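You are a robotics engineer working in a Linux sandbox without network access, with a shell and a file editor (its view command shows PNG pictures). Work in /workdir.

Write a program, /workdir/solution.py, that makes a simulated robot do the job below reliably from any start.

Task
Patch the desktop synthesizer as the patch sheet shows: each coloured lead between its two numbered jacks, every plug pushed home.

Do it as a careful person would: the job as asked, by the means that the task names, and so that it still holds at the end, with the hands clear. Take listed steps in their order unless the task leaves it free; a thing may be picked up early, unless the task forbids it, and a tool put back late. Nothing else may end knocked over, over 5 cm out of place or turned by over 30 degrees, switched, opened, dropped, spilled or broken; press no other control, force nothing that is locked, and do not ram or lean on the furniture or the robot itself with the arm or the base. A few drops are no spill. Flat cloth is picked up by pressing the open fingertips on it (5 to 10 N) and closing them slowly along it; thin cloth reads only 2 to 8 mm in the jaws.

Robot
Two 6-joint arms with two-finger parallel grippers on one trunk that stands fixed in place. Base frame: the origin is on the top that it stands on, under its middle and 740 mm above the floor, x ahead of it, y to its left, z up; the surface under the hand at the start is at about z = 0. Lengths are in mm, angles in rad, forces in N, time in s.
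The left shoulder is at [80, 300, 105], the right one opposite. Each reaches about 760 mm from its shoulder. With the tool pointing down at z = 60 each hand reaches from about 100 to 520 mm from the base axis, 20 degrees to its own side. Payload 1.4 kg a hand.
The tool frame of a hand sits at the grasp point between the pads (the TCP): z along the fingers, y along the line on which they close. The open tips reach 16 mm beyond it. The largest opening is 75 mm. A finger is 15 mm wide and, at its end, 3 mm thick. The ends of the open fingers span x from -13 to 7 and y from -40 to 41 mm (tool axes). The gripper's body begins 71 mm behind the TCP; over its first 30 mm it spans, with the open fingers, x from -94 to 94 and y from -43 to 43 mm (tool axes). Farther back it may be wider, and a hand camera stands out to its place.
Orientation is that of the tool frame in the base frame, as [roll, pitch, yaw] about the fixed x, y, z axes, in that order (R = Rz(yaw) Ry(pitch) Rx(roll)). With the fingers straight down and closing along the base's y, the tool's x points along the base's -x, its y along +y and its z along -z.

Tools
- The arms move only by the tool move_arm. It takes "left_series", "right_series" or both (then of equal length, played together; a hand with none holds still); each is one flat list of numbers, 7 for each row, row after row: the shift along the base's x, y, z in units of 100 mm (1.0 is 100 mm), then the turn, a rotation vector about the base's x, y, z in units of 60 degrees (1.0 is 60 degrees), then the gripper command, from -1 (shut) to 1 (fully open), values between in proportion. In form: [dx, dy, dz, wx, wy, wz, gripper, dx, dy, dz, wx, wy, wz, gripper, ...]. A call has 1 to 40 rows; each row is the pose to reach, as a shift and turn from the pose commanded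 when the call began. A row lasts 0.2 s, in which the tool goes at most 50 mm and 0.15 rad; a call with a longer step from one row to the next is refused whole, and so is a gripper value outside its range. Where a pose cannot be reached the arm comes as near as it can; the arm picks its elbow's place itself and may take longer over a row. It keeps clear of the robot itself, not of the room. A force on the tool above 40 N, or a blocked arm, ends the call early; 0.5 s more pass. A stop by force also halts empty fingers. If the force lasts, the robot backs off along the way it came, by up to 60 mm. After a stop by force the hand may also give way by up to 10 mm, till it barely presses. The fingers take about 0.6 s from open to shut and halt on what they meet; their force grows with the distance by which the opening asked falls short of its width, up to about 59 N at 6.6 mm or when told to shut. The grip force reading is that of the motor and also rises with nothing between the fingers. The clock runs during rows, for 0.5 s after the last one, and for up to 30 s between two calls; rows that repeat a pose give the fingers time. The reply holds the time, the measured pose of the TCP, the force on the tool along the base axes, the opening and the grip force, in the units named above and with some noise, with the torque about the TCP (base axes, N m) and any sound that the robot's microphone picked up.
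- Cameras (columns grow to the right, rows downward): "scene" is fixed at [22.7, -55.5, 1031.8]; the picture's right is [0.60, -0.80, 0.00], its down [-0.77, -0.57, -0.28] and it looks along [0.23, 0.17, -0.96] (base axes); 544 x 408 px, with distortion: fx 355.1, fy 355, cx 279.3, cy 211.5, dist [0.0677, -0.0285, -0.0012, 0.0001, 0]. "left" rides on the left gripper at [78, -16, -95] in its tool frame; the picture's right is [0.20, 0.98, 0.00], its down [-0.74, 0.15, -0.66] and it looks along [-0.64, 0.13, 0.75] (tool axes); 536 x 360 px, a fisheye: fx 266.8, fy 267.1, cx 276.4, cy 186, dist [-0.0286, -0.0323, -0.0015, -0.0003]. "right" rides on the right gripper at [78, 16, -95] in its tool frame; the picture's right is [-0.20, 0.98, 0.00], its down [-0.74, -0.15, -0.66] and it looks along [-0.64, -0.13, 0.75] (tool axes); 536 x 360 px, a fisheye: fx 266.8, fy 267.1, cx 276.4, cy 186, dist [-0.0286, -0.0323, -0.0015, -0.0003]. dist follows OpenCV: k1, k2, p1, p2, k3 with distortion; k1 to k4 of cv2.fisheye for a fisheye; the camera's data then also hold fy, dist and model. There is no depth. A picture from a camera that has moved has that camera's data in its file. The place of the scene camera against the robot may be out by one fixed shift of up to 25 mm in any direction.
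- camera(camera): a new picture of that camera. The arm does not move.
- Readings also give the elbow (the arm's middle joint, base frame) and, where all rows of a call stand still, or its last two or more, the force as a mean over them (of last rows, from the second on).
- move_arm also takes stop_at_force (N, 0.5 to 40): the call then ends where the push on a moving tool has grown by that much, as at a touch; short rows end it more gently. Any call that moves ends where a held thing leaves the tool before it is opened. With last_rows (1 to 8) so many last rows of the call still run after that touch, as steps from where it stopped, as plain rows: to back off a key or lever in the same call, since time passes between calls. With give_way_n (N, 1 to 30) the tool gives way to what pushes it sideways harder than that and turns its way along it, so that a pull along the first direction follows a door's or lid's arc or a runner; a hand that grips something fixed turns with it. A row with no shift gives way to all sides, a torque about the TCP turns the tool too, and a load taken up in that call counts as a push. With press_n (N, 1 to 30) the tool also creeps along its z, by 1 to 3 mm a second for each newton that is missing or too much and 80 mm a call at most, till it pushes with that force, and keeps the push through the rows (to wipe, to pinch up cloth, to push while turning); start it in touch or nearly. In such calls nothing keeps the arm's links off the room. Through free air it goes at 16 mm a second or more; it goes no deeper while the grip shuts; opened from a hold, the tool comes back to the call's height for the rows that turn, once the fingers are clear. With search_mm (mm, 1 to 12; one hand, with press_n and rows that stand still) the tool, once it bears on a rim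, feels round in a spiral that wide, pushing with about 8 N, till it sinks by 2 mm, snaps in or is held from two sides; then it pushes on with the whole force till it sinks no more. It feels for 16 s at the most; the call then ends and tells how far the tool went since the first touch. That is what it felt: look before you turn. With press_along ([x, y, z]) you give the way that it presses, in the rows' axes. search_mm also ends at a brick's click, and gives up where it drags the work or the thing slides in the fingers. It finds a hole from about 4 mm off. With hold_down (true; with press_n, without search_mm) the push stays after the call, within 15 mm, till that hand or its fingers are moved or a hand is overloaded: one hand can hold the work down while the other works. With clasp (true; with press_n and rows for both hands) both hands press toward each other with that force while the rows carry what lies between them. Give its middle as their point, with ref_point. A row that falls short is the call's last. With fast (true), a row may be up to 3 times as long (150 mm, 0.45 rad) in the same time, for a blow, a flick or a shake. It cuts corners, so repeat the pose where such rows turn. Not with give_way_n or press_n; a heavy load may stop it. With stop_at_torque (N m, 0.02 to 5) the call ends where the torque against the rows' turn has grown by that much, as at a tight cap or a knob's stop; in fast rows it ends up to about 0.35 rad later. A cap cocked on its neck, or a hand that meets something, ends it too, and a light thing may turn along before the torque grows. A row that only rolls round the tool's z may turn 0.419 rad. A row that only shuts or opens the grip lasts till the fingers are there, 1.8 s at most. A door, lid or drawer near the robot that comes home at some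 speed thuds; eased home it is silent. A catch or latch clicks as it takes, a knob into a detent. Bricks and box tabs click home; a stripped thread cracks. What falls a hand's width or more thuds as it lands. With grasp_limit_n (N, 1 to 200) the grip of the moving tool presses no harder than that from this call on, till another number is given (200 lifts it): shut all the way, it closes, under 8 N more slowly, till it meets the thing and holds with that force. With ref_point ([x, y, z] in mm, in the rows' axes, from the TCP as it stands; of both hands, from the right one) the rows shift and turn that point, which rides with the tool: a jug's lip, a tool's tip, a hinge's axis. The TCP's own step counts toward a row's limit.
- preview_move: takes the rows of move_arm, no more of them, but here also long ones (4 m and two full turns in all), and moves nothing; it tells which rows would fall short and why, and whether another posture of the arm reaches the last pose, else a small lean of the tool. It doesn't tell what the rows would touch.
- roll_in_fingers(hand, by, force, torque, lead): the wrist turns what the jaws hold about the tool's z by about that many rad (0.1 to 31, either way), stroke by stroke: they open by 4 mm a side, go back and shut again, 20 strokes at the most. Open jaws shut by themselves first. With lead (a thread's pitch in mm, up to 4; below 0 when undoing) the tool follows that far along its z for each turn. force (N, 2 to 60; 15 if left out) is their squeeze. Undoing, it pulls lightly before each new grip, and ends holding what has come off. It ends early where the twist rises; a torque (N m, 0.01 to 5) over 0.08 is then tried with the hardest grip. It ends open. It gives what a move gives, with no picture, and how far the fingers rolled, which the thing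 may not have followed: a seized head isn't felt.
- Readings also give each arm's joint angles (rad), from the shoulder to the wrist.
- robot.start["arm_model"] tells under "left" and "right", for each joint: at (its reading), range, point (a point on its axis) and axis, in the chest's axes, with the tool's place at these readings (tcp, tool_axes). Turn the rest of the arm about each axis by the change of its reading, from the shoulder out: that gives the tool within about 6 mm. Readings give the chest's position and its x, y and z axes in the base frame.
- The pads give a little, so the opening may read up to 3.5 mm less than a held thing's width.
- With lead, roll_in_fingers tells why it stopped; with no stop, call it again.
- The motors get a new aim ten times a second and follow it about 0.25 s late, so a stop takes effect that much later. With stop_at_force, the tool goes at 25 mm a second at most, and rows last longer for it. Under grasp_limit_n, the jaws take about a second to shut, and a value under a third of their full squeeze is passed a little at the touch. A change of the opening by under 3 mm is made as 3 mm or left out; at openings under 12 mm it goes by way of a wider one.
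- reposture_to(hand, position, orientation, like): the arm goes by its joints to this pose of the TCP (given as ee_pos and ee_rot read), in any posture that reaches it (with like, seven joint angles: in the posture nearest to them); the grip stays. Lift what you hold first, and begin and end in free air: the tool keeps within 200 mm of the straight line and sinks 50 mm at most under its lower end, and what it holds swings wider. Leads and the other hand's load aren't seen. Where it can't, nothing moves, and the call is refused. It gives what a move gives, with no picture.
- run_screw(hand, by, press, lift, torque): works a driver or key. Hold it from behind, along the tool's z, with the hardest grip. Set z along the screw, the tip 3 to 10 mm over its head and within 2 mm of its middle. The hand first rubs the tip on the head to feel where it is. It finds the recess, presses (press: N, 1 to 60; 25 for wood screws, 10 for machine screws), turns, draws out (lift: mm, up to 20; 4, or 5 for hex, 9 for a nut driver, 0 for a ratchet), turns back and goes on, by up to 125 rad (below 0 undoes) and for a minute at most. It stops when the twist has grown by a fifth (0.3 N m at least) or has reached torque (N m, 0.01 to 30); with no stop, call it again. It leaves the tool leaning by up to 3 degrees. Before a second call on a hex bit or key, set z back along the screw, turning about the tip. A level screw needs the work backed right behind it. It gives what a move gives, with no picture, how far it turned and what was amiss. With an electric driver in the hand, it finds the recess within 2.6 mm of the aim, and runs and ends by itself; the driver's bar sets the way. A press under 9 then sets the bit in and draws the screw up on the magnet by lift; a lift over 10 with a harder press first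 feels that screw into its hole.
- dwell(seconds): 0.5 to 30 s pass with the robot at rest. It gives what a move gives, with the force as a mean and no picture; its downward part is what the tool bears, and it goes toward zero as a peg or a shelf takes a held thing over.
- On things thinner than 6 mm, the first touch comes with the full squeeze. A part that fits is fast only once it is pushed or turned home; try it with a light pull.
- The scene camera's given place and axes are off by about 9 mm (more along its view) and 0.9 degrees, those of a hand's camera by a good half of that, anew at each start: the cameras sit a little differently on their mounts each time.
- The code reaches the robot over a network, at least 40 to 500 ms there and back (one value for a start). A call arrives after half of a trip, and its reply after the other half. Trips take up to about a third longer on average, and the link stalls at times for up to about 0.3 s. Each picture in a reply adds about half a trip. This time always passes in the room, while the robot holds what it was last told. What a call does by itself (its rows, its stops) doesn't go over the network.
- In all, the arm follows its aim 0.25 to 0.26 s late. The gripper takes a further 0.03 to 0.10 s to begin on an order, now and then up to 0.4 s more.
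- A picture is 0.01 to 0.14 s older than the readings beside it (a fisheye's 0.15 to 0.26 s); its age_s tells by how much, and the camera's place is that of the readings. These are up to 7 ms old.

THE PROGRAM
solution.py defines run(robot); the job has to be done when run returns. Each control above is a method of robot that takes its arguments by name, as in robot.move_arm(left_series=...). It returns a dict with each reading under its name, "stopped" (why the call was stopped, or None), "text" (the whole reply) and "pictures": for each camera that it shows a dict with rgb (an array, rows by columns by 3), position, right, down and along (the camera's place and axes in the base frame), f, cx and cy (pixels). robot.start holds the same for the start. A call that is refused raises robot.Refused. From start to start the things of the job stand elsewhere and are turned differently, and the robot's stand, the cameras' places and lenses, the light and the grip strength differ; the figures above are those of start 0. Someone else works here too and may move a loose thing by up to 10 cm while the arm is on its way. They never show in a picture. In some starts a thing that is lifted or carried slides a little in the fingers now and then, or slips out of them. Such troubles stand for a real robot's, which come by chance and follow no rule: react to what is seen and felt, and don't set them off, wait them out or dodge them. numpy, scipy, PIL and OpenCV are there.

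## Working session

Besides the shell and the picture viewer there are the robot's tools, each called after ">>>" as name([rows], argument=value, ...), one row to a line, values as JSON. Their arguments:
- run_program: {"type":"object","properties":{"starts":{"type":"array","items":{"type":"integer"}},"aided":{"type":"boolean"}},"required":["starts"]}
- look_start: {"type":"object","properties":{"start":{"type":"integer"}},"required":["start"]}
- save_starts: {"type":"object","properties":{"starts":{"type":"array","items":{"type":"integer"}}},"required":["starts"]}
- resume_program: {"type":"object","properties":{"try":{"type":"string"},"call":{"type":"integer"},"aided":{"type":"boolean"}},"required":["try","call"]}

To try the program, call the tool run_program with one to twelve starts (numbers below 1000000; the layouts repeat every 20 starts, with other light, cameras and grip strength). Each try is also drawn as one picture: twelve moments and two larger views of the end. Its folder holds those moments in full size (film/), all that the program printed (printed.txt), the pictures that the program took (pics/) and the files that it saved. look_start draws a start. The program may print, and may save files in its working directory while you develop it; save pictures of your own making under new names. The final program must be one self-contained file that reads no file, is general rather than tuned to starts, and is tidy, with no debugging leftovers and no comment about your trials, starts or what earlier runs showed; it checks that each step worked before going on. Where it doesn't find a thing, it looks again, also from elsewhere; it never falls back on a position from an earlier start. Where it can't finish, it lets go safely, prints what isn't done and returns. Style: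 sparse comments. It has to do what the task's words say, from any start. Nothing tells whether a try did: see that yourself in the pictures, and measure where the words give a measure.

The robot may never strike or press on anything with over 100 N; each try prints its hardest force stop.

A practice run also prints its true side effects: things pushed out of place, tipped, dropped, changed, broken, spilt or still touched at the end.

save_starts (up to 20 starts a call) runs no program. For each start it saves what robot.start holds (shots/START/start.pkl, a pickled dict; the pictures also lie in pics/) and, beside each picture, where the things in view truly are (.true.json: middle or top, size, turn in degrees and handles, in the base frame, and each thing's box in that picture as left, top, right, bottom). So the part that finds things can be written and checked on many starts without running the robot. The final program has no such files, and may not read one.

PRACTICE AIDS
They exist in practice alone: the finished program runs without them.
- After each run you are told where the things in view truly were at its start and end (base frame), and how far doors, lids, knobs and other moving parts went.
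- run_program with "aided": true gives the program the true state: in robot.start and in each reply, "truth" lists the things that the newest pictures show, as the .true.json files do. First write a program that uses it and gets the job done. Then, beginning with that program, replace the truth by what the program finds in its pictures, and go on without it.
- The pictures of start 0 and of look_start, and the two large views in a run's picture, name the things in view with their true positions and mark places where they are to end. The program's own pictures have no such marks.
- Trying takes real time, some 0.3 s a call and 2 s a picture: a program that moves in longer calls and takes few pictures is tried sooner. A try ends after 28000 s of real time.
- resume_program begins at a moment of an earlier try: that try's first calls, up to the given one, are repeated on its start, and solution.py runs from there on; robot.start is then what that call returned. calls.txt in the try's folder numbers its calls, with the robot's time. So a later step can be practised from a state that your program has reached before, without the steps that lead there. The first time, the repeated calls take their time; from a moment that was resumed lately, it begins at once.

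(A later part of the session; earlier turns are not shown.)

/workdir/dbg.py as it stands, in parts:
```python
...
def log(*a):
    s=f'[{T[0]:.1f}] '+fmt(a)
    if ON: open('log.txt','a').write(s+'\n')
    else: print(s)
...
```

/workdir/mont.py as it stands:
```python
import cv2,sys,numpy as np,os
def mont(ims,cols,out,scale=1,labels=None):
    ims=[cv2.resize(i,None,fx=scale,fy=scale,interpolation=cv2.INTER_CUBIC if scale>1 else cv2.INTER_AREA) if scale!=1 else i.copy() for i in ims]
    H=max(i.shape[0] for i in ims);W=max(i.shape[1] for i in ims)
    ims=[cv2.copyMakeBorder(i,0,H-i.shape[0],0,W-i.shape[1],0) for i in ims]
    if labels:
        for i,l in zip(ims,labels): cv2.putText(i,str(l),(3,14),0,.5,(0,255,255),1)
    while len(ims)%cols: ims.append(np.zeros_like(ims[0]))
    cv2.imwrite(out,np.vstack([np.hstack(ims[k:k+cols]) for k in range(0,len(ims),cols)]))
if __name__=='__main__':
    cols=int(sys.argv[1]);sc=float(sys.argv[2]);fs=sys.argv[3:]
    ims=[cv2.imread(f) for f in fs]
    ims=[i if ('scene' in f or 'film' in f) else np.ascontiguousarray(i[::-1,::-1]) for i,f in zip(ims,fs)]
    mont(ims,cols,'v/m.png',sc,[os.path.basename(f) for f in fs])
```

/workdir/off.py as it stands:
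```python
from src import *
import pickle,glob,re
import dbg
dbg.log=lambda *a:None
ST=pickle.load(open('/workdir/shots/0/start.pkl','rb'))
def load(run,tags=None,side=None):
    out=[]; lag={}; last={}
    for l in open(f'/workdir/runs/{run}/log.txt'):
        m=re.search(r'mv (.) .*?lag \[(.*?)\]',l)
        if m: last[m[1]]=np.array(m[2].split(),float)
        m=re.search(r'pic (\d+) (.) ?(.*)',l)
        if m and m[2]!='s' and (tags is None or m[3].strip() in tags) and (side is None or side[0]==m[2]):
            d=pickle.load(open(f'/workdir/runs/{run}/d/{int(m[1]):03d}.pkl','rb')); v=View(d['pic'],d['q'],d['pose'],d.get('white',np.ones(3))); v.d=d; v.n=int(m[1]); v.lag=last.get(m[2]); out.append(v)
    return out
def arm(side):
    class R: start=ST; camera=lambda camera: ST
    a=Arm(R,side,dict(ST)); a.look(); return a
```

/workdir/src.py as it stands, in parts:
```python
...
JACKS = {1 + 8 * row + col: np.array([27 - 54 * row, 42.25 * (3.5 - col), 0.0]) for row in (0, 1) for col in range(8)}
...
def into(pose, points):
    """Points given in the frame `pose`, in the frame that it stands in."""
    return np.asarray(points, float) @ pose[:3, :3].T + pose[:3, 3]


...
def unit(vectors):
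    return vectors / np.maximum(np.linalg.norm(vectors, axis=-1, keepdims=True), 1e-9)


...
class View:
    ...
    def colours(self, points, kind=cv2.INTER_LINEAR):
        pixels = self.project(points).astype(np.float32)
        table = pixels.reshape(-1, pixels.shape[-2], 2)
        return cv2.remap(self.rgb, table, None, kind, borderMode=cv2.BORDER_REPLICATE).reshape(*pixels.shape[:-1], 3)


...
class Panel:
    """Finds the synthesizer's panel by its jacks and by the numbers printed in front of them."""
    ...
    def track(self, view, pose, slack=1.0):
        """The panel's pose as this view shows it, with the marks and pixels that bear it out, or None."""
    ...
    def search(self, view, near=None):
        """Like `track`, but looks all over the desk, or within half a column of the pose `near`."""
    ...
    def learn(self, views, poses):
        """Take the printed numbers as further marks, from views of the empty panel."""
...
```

View /workdir/v/m.png

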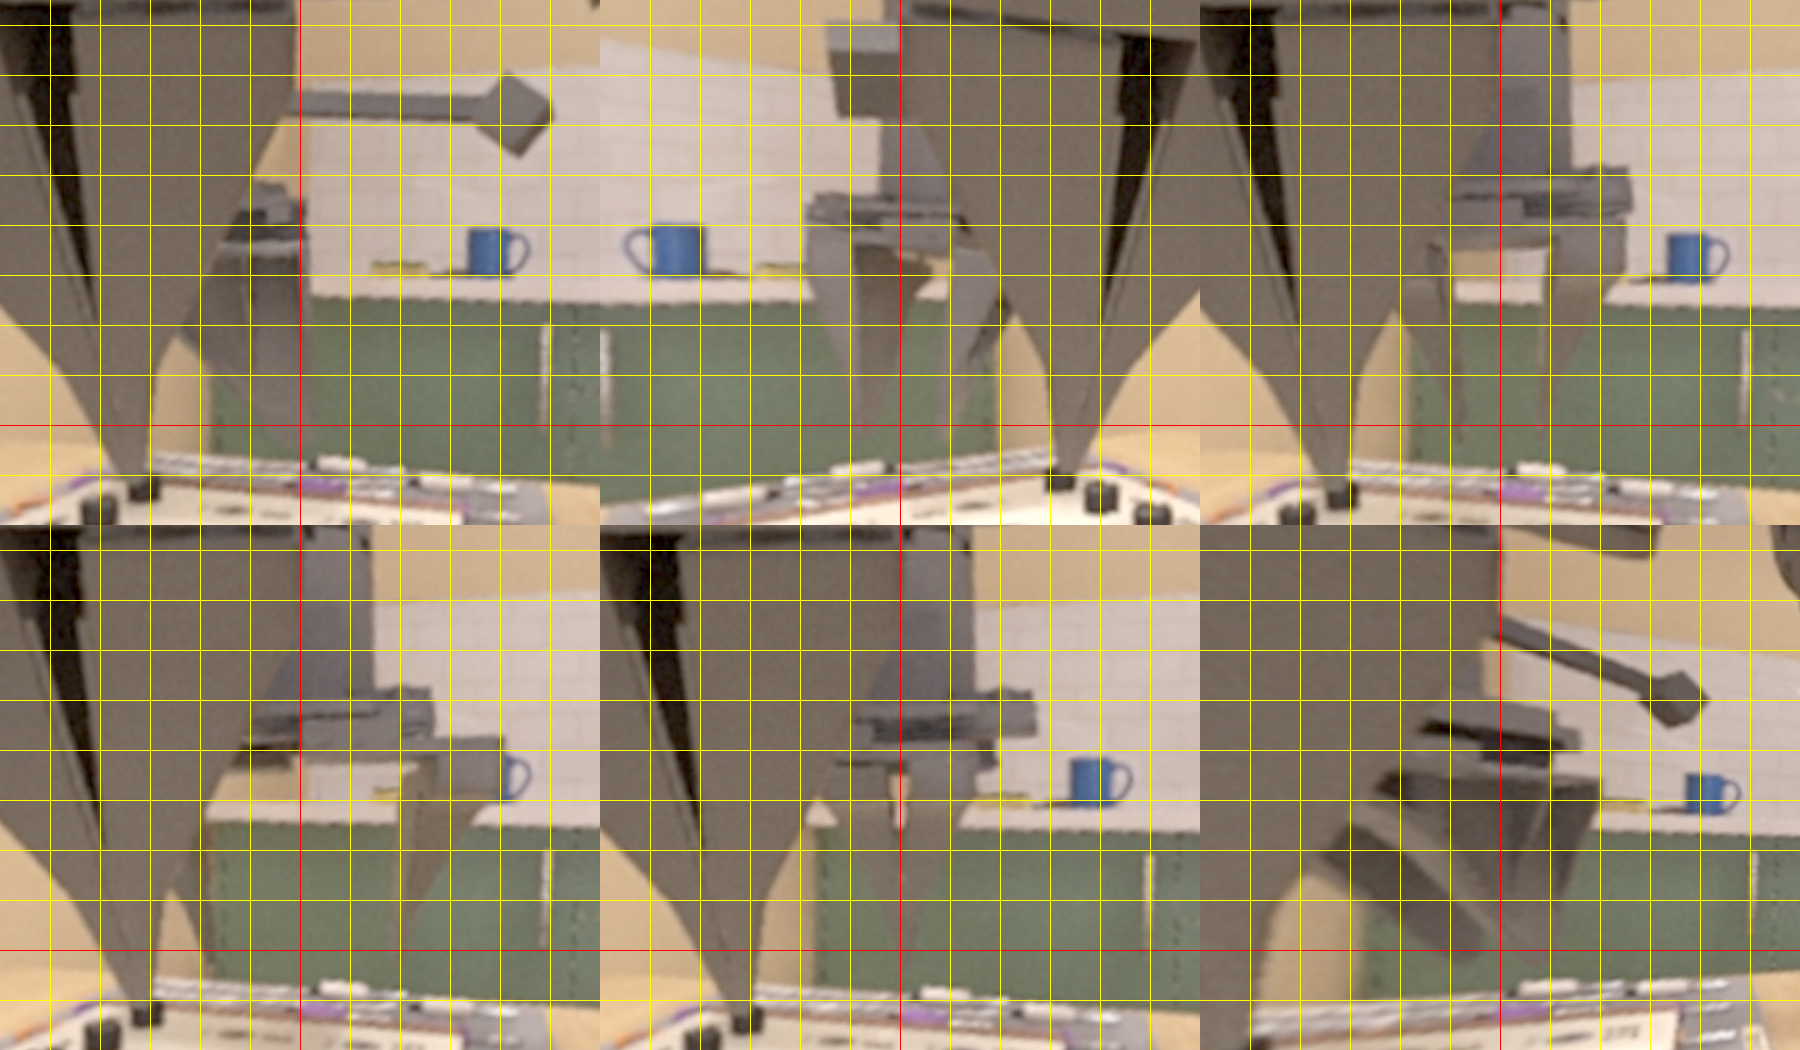

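```bash
cd /workdir
cat >> off.py <<'E'
def panel_of(run):
    P=Panel(); V=load(run,['cal','find'],'left'); T=[(v,P.search(v)) for v in V]; P.learn(*zip(*[(v,r[0]) for v,r in T if r])); return P
E
python - <<'E'
from off import *
import cv2
from mont import mont
ims=[];lab=[]
for run in ('014_start8','014_start13'):
    P=panel_of(run); L=open(f'runs/{run}/log.txt').read().split('\n')
    for v in load(run,['let'])[:6]:
        i=next(k for k,l in enumerate(L) if f'pic {v.n} ' in l); c,j=next(l for l in L[i:] if ' IN ' in l).split()[2:4]
        r=P.track(v,v.d['panel']); 
        if not r: continue
        T=r[0]; o=into(T,JACKS[int(j)]); a=T[:3,2]; s=unit(np.cross(a,v.eye-o))
        zs=np.arange(62,-14,-.15); us=np.arange(-18,18,.15); G=o+zs[:,None,None]*a+us[None,:,None]*s
        im=(255*(v.colours(G,cv2.INTER_CUBIC).clip(0,255)/255)**.6).astype(np.uint8)[:,:,::-1].copy()
        n=np.cross(s,a); ang=np.linspace(0,2*np.pi,40)[:,None]
        for h,rad in ((0,7),(34,7),(34,4.5),(42,3)):
            Q=o+h*a+rad*(np.cos(ang)*s+np.sin(ang)*n); t=((o-v.eye)@n)/((Q-v.eye)@n); Q=v.eye+(Q-v.eye)*t[:,None]-o
            for q in Q: cv2.circle(im,(int((q@s+18)/.15),int((62-q@a)/.15)),1,(0,255,255),-1)
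        ims.append(im); lab.append(c+j)
mont(ims,6,'v/m.png',1,lab)
E
```

```text
(no output)
```

View /workdir/v/m.png

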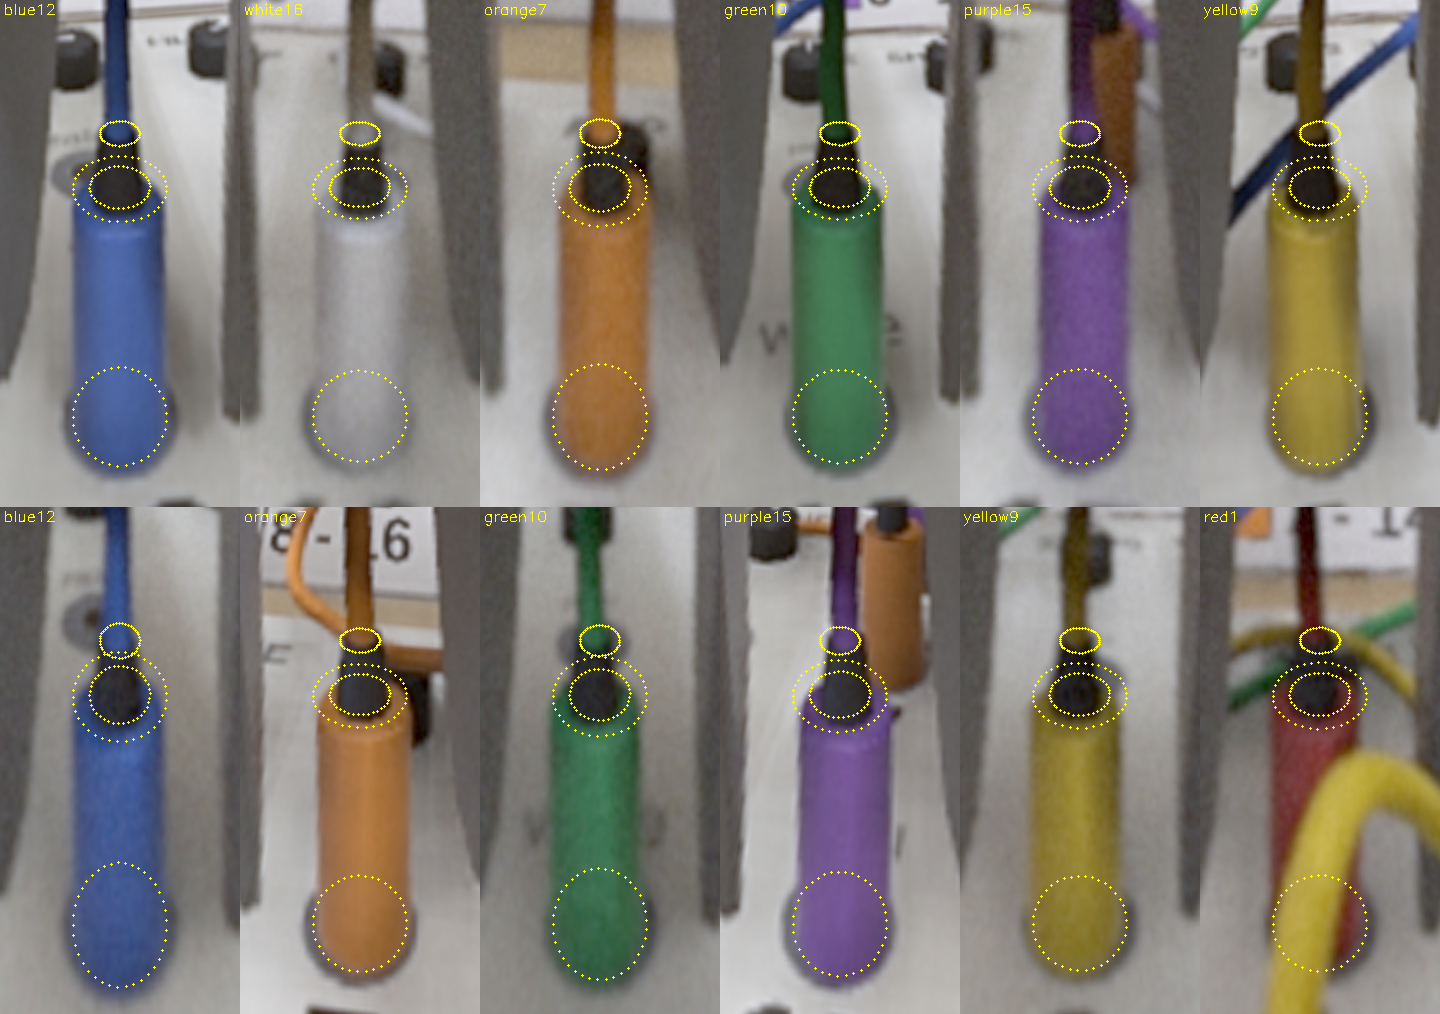

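```bash
cd /workdir; ls; wc -l p1_core.py p2_vision.py p3_job.py; cat p1_core.py
```

```text
__pycache__
a1.py
a2.py
a3.py
a4.py
a5.py
a6.py
build.py
dbg.py
fp.py
kin.py
lib.py
m1.py
m2.py
m3.py
mont.py
off.py
old_p3_013.py
p1_core.py
p2_vision.py
p3_job.py
pics
runs
sc.py
sets.pkl
sh.py
shots
show.py
solution.py
src.py
start0
t1.py
v
x1.py
z.py
  309 p1_core.py
  358 p2_vision.py
  407 p3_job.py
 1074 total
"""Patch the synthesizer as its patch sheet shows.

Each plug is found with a hand camera, picked off the mat, stood upright in the fingers against the
synthesizer's cheek, steered over its jack by sight and pushed home.  Millimetres and radians.
"""
import cv2
import numpy as np
from scipy import ndimage
from scipy.optimize import least_squares
from scipy.spatial.transform import Rotation
import sys; sys.path.insert(0, '/workdir'); import dbg  #D

DEG = np.pi / 180
UP = np.array([0.0, 0.0, 1.0])

# The synthesizer, in a frame on its panel midway between the jacks.
PANEL_HEIGHT = 50.0
JACKS = {1 + 8 * row + col: np.array([27 - 54 * row, 42.25 * (3.5 - col), 0.0]) for row in (0, 1) for col in range(8)}
FRONT, BACK, CHEEK = -66.0, 104.0, 188.0

# A plug, along its axis from the barrel's front face.
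PIN, PIN_RADIUS, BARREL, BARREL_RADIUS, SLEEVE = 30.0, 3.15, 34.0, 7.0, 8.0

HUES = {'red': 0, 'orange': 23, 'yellow': 46, 'green': 139, 'blue': 224, 'purple': 270}

PAD = np.array([-0.5, 0.0, 10.0])
FINGERTIPS = np.array([[4.0, -39.3, 16.0], [4.0, 39.3, 16.0]])
JOINTS = [0, 1, 3, 4, 5, 6]
JOINT_PLAY = np.array([0.3, 0.65, 0.55, 0.35, 0.45, 0.37]) * DEG
JOINT_STIFFNESS = np.array([80.0, 80.0, 80.0, 10.0, 10.0, 10.0]) * 1000


class Setback(Exception):
    """A step did not work out."""


def turn(vector):
    return Rotation.from_rotvec(vector).as_matrix()


def turn_vector(matrix):
    return Rotation.from_matrix(matrix).as_rotvec()


def frame(rotation, origin):
    pose = np.eye(4)
    pose[:3, :3], pose[:3, 3] = rotation, origin
    return pose


def nudge(six):
    return frame(turn(six[3:6]), six[:3])


def shifted(pose, by):
    return frame(pose[:3, :3], pose[:3, 3] + by)


def into(pose, points):
    """Points given in the frame `pose`, in the frame that it stands in."""
    return np.asarray(points, float) @ pose[:3, :3].T + pose[:3, 3]


def out_of(pose, points):
    return (np.asarray(points, float) - pose[:3, 3]) @ pose[:3, :3]


def unit(vectors):
    return vectors / np.maximum(np.linalg.norm(vectors, axis=-1, keepdims=True), 1e-9)


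def heading(vector):
    return np.arctan2(vector[1], vector[0])


def level(yaw):
    return np.array([np.cos(yaw), np.sin(yaw), 0.0])


def pointing(yaw, tilt):
    """Fingers down, then swung by `tilt` towards the heading `yaw`; the camera trails behind."""
    return turn([0, 0, yaw]) @ turn([0, -tilt, 0]) @ np.diag([-1.0, 1.0, -1.0])


class Chain:
    """Kinematics of one arm."""

    def __init__(self, start, side):
        model, chest = start['arm_model'][side], np.array(start['chest position'])
        self.at = np.array(model['at'])[JOINTS]
        self.low, self.high = np.array(model['range'])[JOINTS].T
        self.points = np.array(model['point'])[JOINTS] + chest
        self.axes = unit(np.array(model['axis'])[JOINTS])
        self.tool = frame(turn(turn_vector(np.array(model['tool_axes']).T)), np.array(model['tcp']) + chest)

    def _links(self, q):
        pose, points, axes = np.eye(4), [], []
        for point, axis, rotation in zip(self.points, self.axes, turn(self.axes * (q - self.at)[:, None])):
            points.append(into(pose, point))
            axes.append(pose[:3, :3] @ axis)
            pose = pose @ frame(rotation, point - rotation @ point)
        return pose @ self.tool, np.array(points), np.array(axes)

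    def pose(self, q):
        return self._links(q)[0]

    def jacobian(self, q, point):
        _, points, axes = self._links(q)
        return np.vstack([np.cross(axes, point - points).T, axes.T])

    def solve(self, goal, q):
        """Joint angles for a pose, and by how much they miss it."""
        weight = np.array([1, 1, 1, 200, 200, 200])
        for _ in range(40):
            pose, points, axes = self._links(q)
            error = weight * np.r_[goal[:3, 3] - pose[:3, 3], turn_vector(goal[:3, :3] @ pose[:3, :3].T)]
            if np.linalg.norm(error) < 0.03:
                break
            jac = weight[:, None] * np.vstack([np.cross(axes, pose[:3, 3] - points).T, axes.T])
            step = np.linalg.solve(jac.T @ jac + 30 * np.eye(6), jac.T @ error)
            q = np.clip(q + step * min(1, 0.5 / np.abs(step).max()), self.low, self.high)
        return q, np.linalg.norm(error)


class Arm:
    """Moves one arm in calibrated coordinates and makes up for the play that friction gives its joints."""

    def __init__(self, robot, side, readings):
        self.robot, self.side, self.readings = robot, side, readings
        self.outward = 1 if side == 'left' else -1
        self.chain = Chain(robot.start, side)
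        self.offsets, self.mount, self.panel, self.white = np.zeros(6), None, None, np.ones(3)
        self.sag, self.play = np.zeros(6), JOINT_PLAY.copy()
        self.aim, self.aim_known = self.q, False
        self.opening, self.snapped = 75.0, False

    @property
    def q(self):
        return np.array(self.readings[self.side + '_joint angles'])[JOINTS]

    @property
    def pose(self):
        return self.pose_at(self.q)

    @property
    def width(self):
        return self.readings[self.side + '_grip_width']

    @property
    def force(self):
        return np.array(self.readings[self.side + '_contact_force'])

    def pose_at(self, q):
        return self.chain.pose(q + self.offsets)

    def bearing(self, point):
        return heading(point - self.chain.points[0])

    def seed(self, goal):
        return np.r_[self.bearing(goal[:3, 3]), 0.4, 1.4, 1.2, 1.57, 0]

    def solve(self, goal, margin=2.5 * DEG):
        """Joint readings that put the tool at `goal`, or None."""
        q, miss = self.chain.solve(goal, self.seed(goal))
        q = q - self.offsets
        inside = np.all(q > self.chain.low + margin) and np.all(q < self.chain.high - margin)
        return q if miss < 0.5 and inside else None

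    def nearest(self, goal, seed):
        q, miss = self.chain.solve(goal, seed + self.offsets)
        if miss > 25:
            raise Setback('out of reach')
        q = q - self.offsets
        return np.clip(q, self.chain.low + 0.5 * DEG, self.chain.high - 0.5 * DEG)

    def _rows(self, aims):
        base, rows = self.chain.pose(self.aim), []
        for aim in aims:
            pose = self.chain.pose(aim)
            rows += [*(pose[:3, 3] - base[:3, 3]) / 100, *turn_vector(pose[:3, :3] @ base[:3, :3].T) / (60 * DEG),
                     self.opening / 37.5 - 1]
        return {self.side + '_series': [float(value) for value in rows]}

    def _steps(self, start, end, length, angle):
        """Joint angles from `start` to `end`, in steps no longer than given."""
        count = 1
        while True:
            path = np.linspace(start, end, count + 1)
            poses = np.array([self.chain.pose(q) for q in path])
            moves = np.linalg.norm(np.diff(poses[:, :3, 3], axis=0), axis=1)
            turns = Rotation.from_matrix(poses[1:, :3, :3] @ poses[:-1, :3, :3].transpose(0, 2, 1)).magnitude()
            excess = max(moves.max() / length, turns.max() / angle)
            if excess <= 1:
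                return list(path[1:])
            count = max(count + 1, int(count * excess))

    def command(self, aims, **options):
        """Send joint aims as they are.  Returns whether the arm took all of them."""
        rows = []
        for aim in aims:
            aim = np.clip(aim, self.chain.low + 0.1 * DEG, self.chain.high - 0.1 * DEG)
            rows += self._steps(rows[-1] if rows else self.aim, aim, 47, 0.145)
        for first in range(0, len(rows), 40):
            part = rows[first:first + 40]
            reply = self.robot.move_arm(**self._rows(part), **options)
            self.readings.update(reply)
            self.aim = part[-1]
            self.snapped |= 'snap' in reply['text']
            dbg.move(self, reply)  #D
            if reply['stopped'] or 'out of reach' in reply['text']:
                self.aim, self.aim_known = self.q, False
                return False
        return True

    def anchor(self):
        """Make the commanded pose known again by commanding the present one outright."""
        pose = self.chain.pose(self.q)
        aim = self.q
        try:
            reply = self.robot.reposture_to(hand=self.side, position=pose[:3, 3].tolist(),
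                                            orientation=Rotation.from_matrix(pose[:3, :3]).as_euler('xyz').tolist(),
                                            like=self.readings[self.side + '_joint angles'])
        except self.robot.Refused as why:
            dbg.log('anchor refused', why)  #D
            return
        self.readings.update(reply)
        self.aim, self.aim_known = aim, True
        dbg.move(self, reply)  #D

    def follow(self, path, free=True, hold=1):
        """Take the joints along `path`; each aim leads by the joint's play in the way that it turns."""
        start = last = self.q
        way, aims = np.zeros(6), []
        for q in path:
            moving = np.abs(q - last) > 0.06 * DEG
            way = np.where(moving, np.sign(q - last), way)
            last = np.where(moving, q, last)
            aims.append(q + self.sag + way * self.play)
        done = self.command(aims + aims[-1:] * hold)
        if done and free and self.aim_known:
            moved = (way != 0) & (np.abs(self.q - start) > 0.2 * DEG)
            surprise = np.clip(path[-1] - self.q, -0.6 * DEG, 0.6 * DEG) * moved
            self.sag += 0.25 * surprise
            self.play = np.clip(self.play + 0.08 * way * surprise, 0.6 * JOINT_PLAY, 1.6 * JOINT_PLAY)
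        return done

    def route(self, goals, pace=35.0, straight=False):
        """A joint path through the poses `goals` that starts and ends gently."""
        path = [self.q]
        for goal in goals:
            if straight:
                start = self.pose_at(path[-1])
                shift, swing = goal[:3, 3] - start[:3, 3], turn_vector(goal[:3, :3] @ start[:3, :3].T)
                count = int(max(np.linalg.norm(shift) / 15, np.linalg.norm(swing) / 0.1)) + 1
                for part in np.linspace(0, 1, count + 1)[1:]:
                    pose = frame(turn(part * swing) @ start[:3, :3], start[:3, 3] + part * shift)
                    path.append(self.nearest(pose, path[-1]))
            else:
                path += self._steps(path[-1], self.nearest(goal, self.seed(goal)), 15, 0.1)
        poses = np.array([self.pose_at(q) for q in path])
        if poses[:, 2, 3].min() < min(pose[2, 3] for pose in [poses[0], *goals]) - 20:
            raise Setback('the way there dips too low')
        moves = np.linalg.norm(np.diff(poses[:, :3, 3], axis=0), axis=1) / pace
        turns = Rotation.from_matrix(poses[1:, :3, :3] @ poses[:-1, :3, :3].transpose(0, 2, 1)).magnitude() / 0.125
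        clock = np.r_[0, np.cumsum(np.maximum(moves, turns) + 1e-6)]
        speeds = np.ones(int(clock[-1] + 1.9) + 1)
        speeds[0], speeds[-2:] = 0.5, speeds[-2:] * [0.6, 0.25]
        times = clock[-1] * np.cumsum(speeds) / speeds.sum()
        return list(np.array([np.interp(times, clock, joint) for joint in np.array(path).T]).T)

    def move(self, *goals, pace=35.0, straight=False, free=True):
        if free and not self.aim_known:
            self.anchor()
        return self.follow(self.route(goals, pace, straight), free)

    def raised(self, pose, by):
        """`pose` lifted, with the fingers swung forward as far as the wrist needs for that."""
        across = np.cross(level(self.bearing(pose[:3, 3])), UP)
        for lean in np.arange(0, 60, 5) * DEG:
            goal = frame(turn(lean * across) @ pose[:3, :3], pose[:3, 3] + by * UP)
            if self.solve(goal) is not None:
                return goal
        return pose

    def rise(self, height):
        """Straight up, if the tool is lower than this."""
        if self.pose[2, 3] < height:
            self.move(self.raised(self.pose, height - self.pose[2, 3]), straight=True, pace=25, free=False)

    def insist(self, goal):
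        """Lean on whatever has kept the tool short of `goal`."""
        target = self.nearest(goal, self.q)
        for _ in range(2):
            self.command(list(np.linspace(self.aim, self.aim + 0.8 * (target - self.q), 4)[1:]))

    def grip(self, opening, rows=3, **options):
        self.opening = opening
        self.command([self.aim] * rows, **options)

    def look(self, tag=''):
        picture = self.robot.camera(camera=self.side)['pictures'][self.side]
        if self.mount is None:
            axes = np.array([picture['right'], picture['down'], picture['along']]).T
            self.mount = np.linalg.inv(self.chain.pose(self.q)) @ frame(turn(turn_vector(axes)), picture['position'])
        view = View(picture, self.q, self.pose @ self.mount, self.white)
        dbg.picture(self, view, picture, tag)  #D
        return view
```

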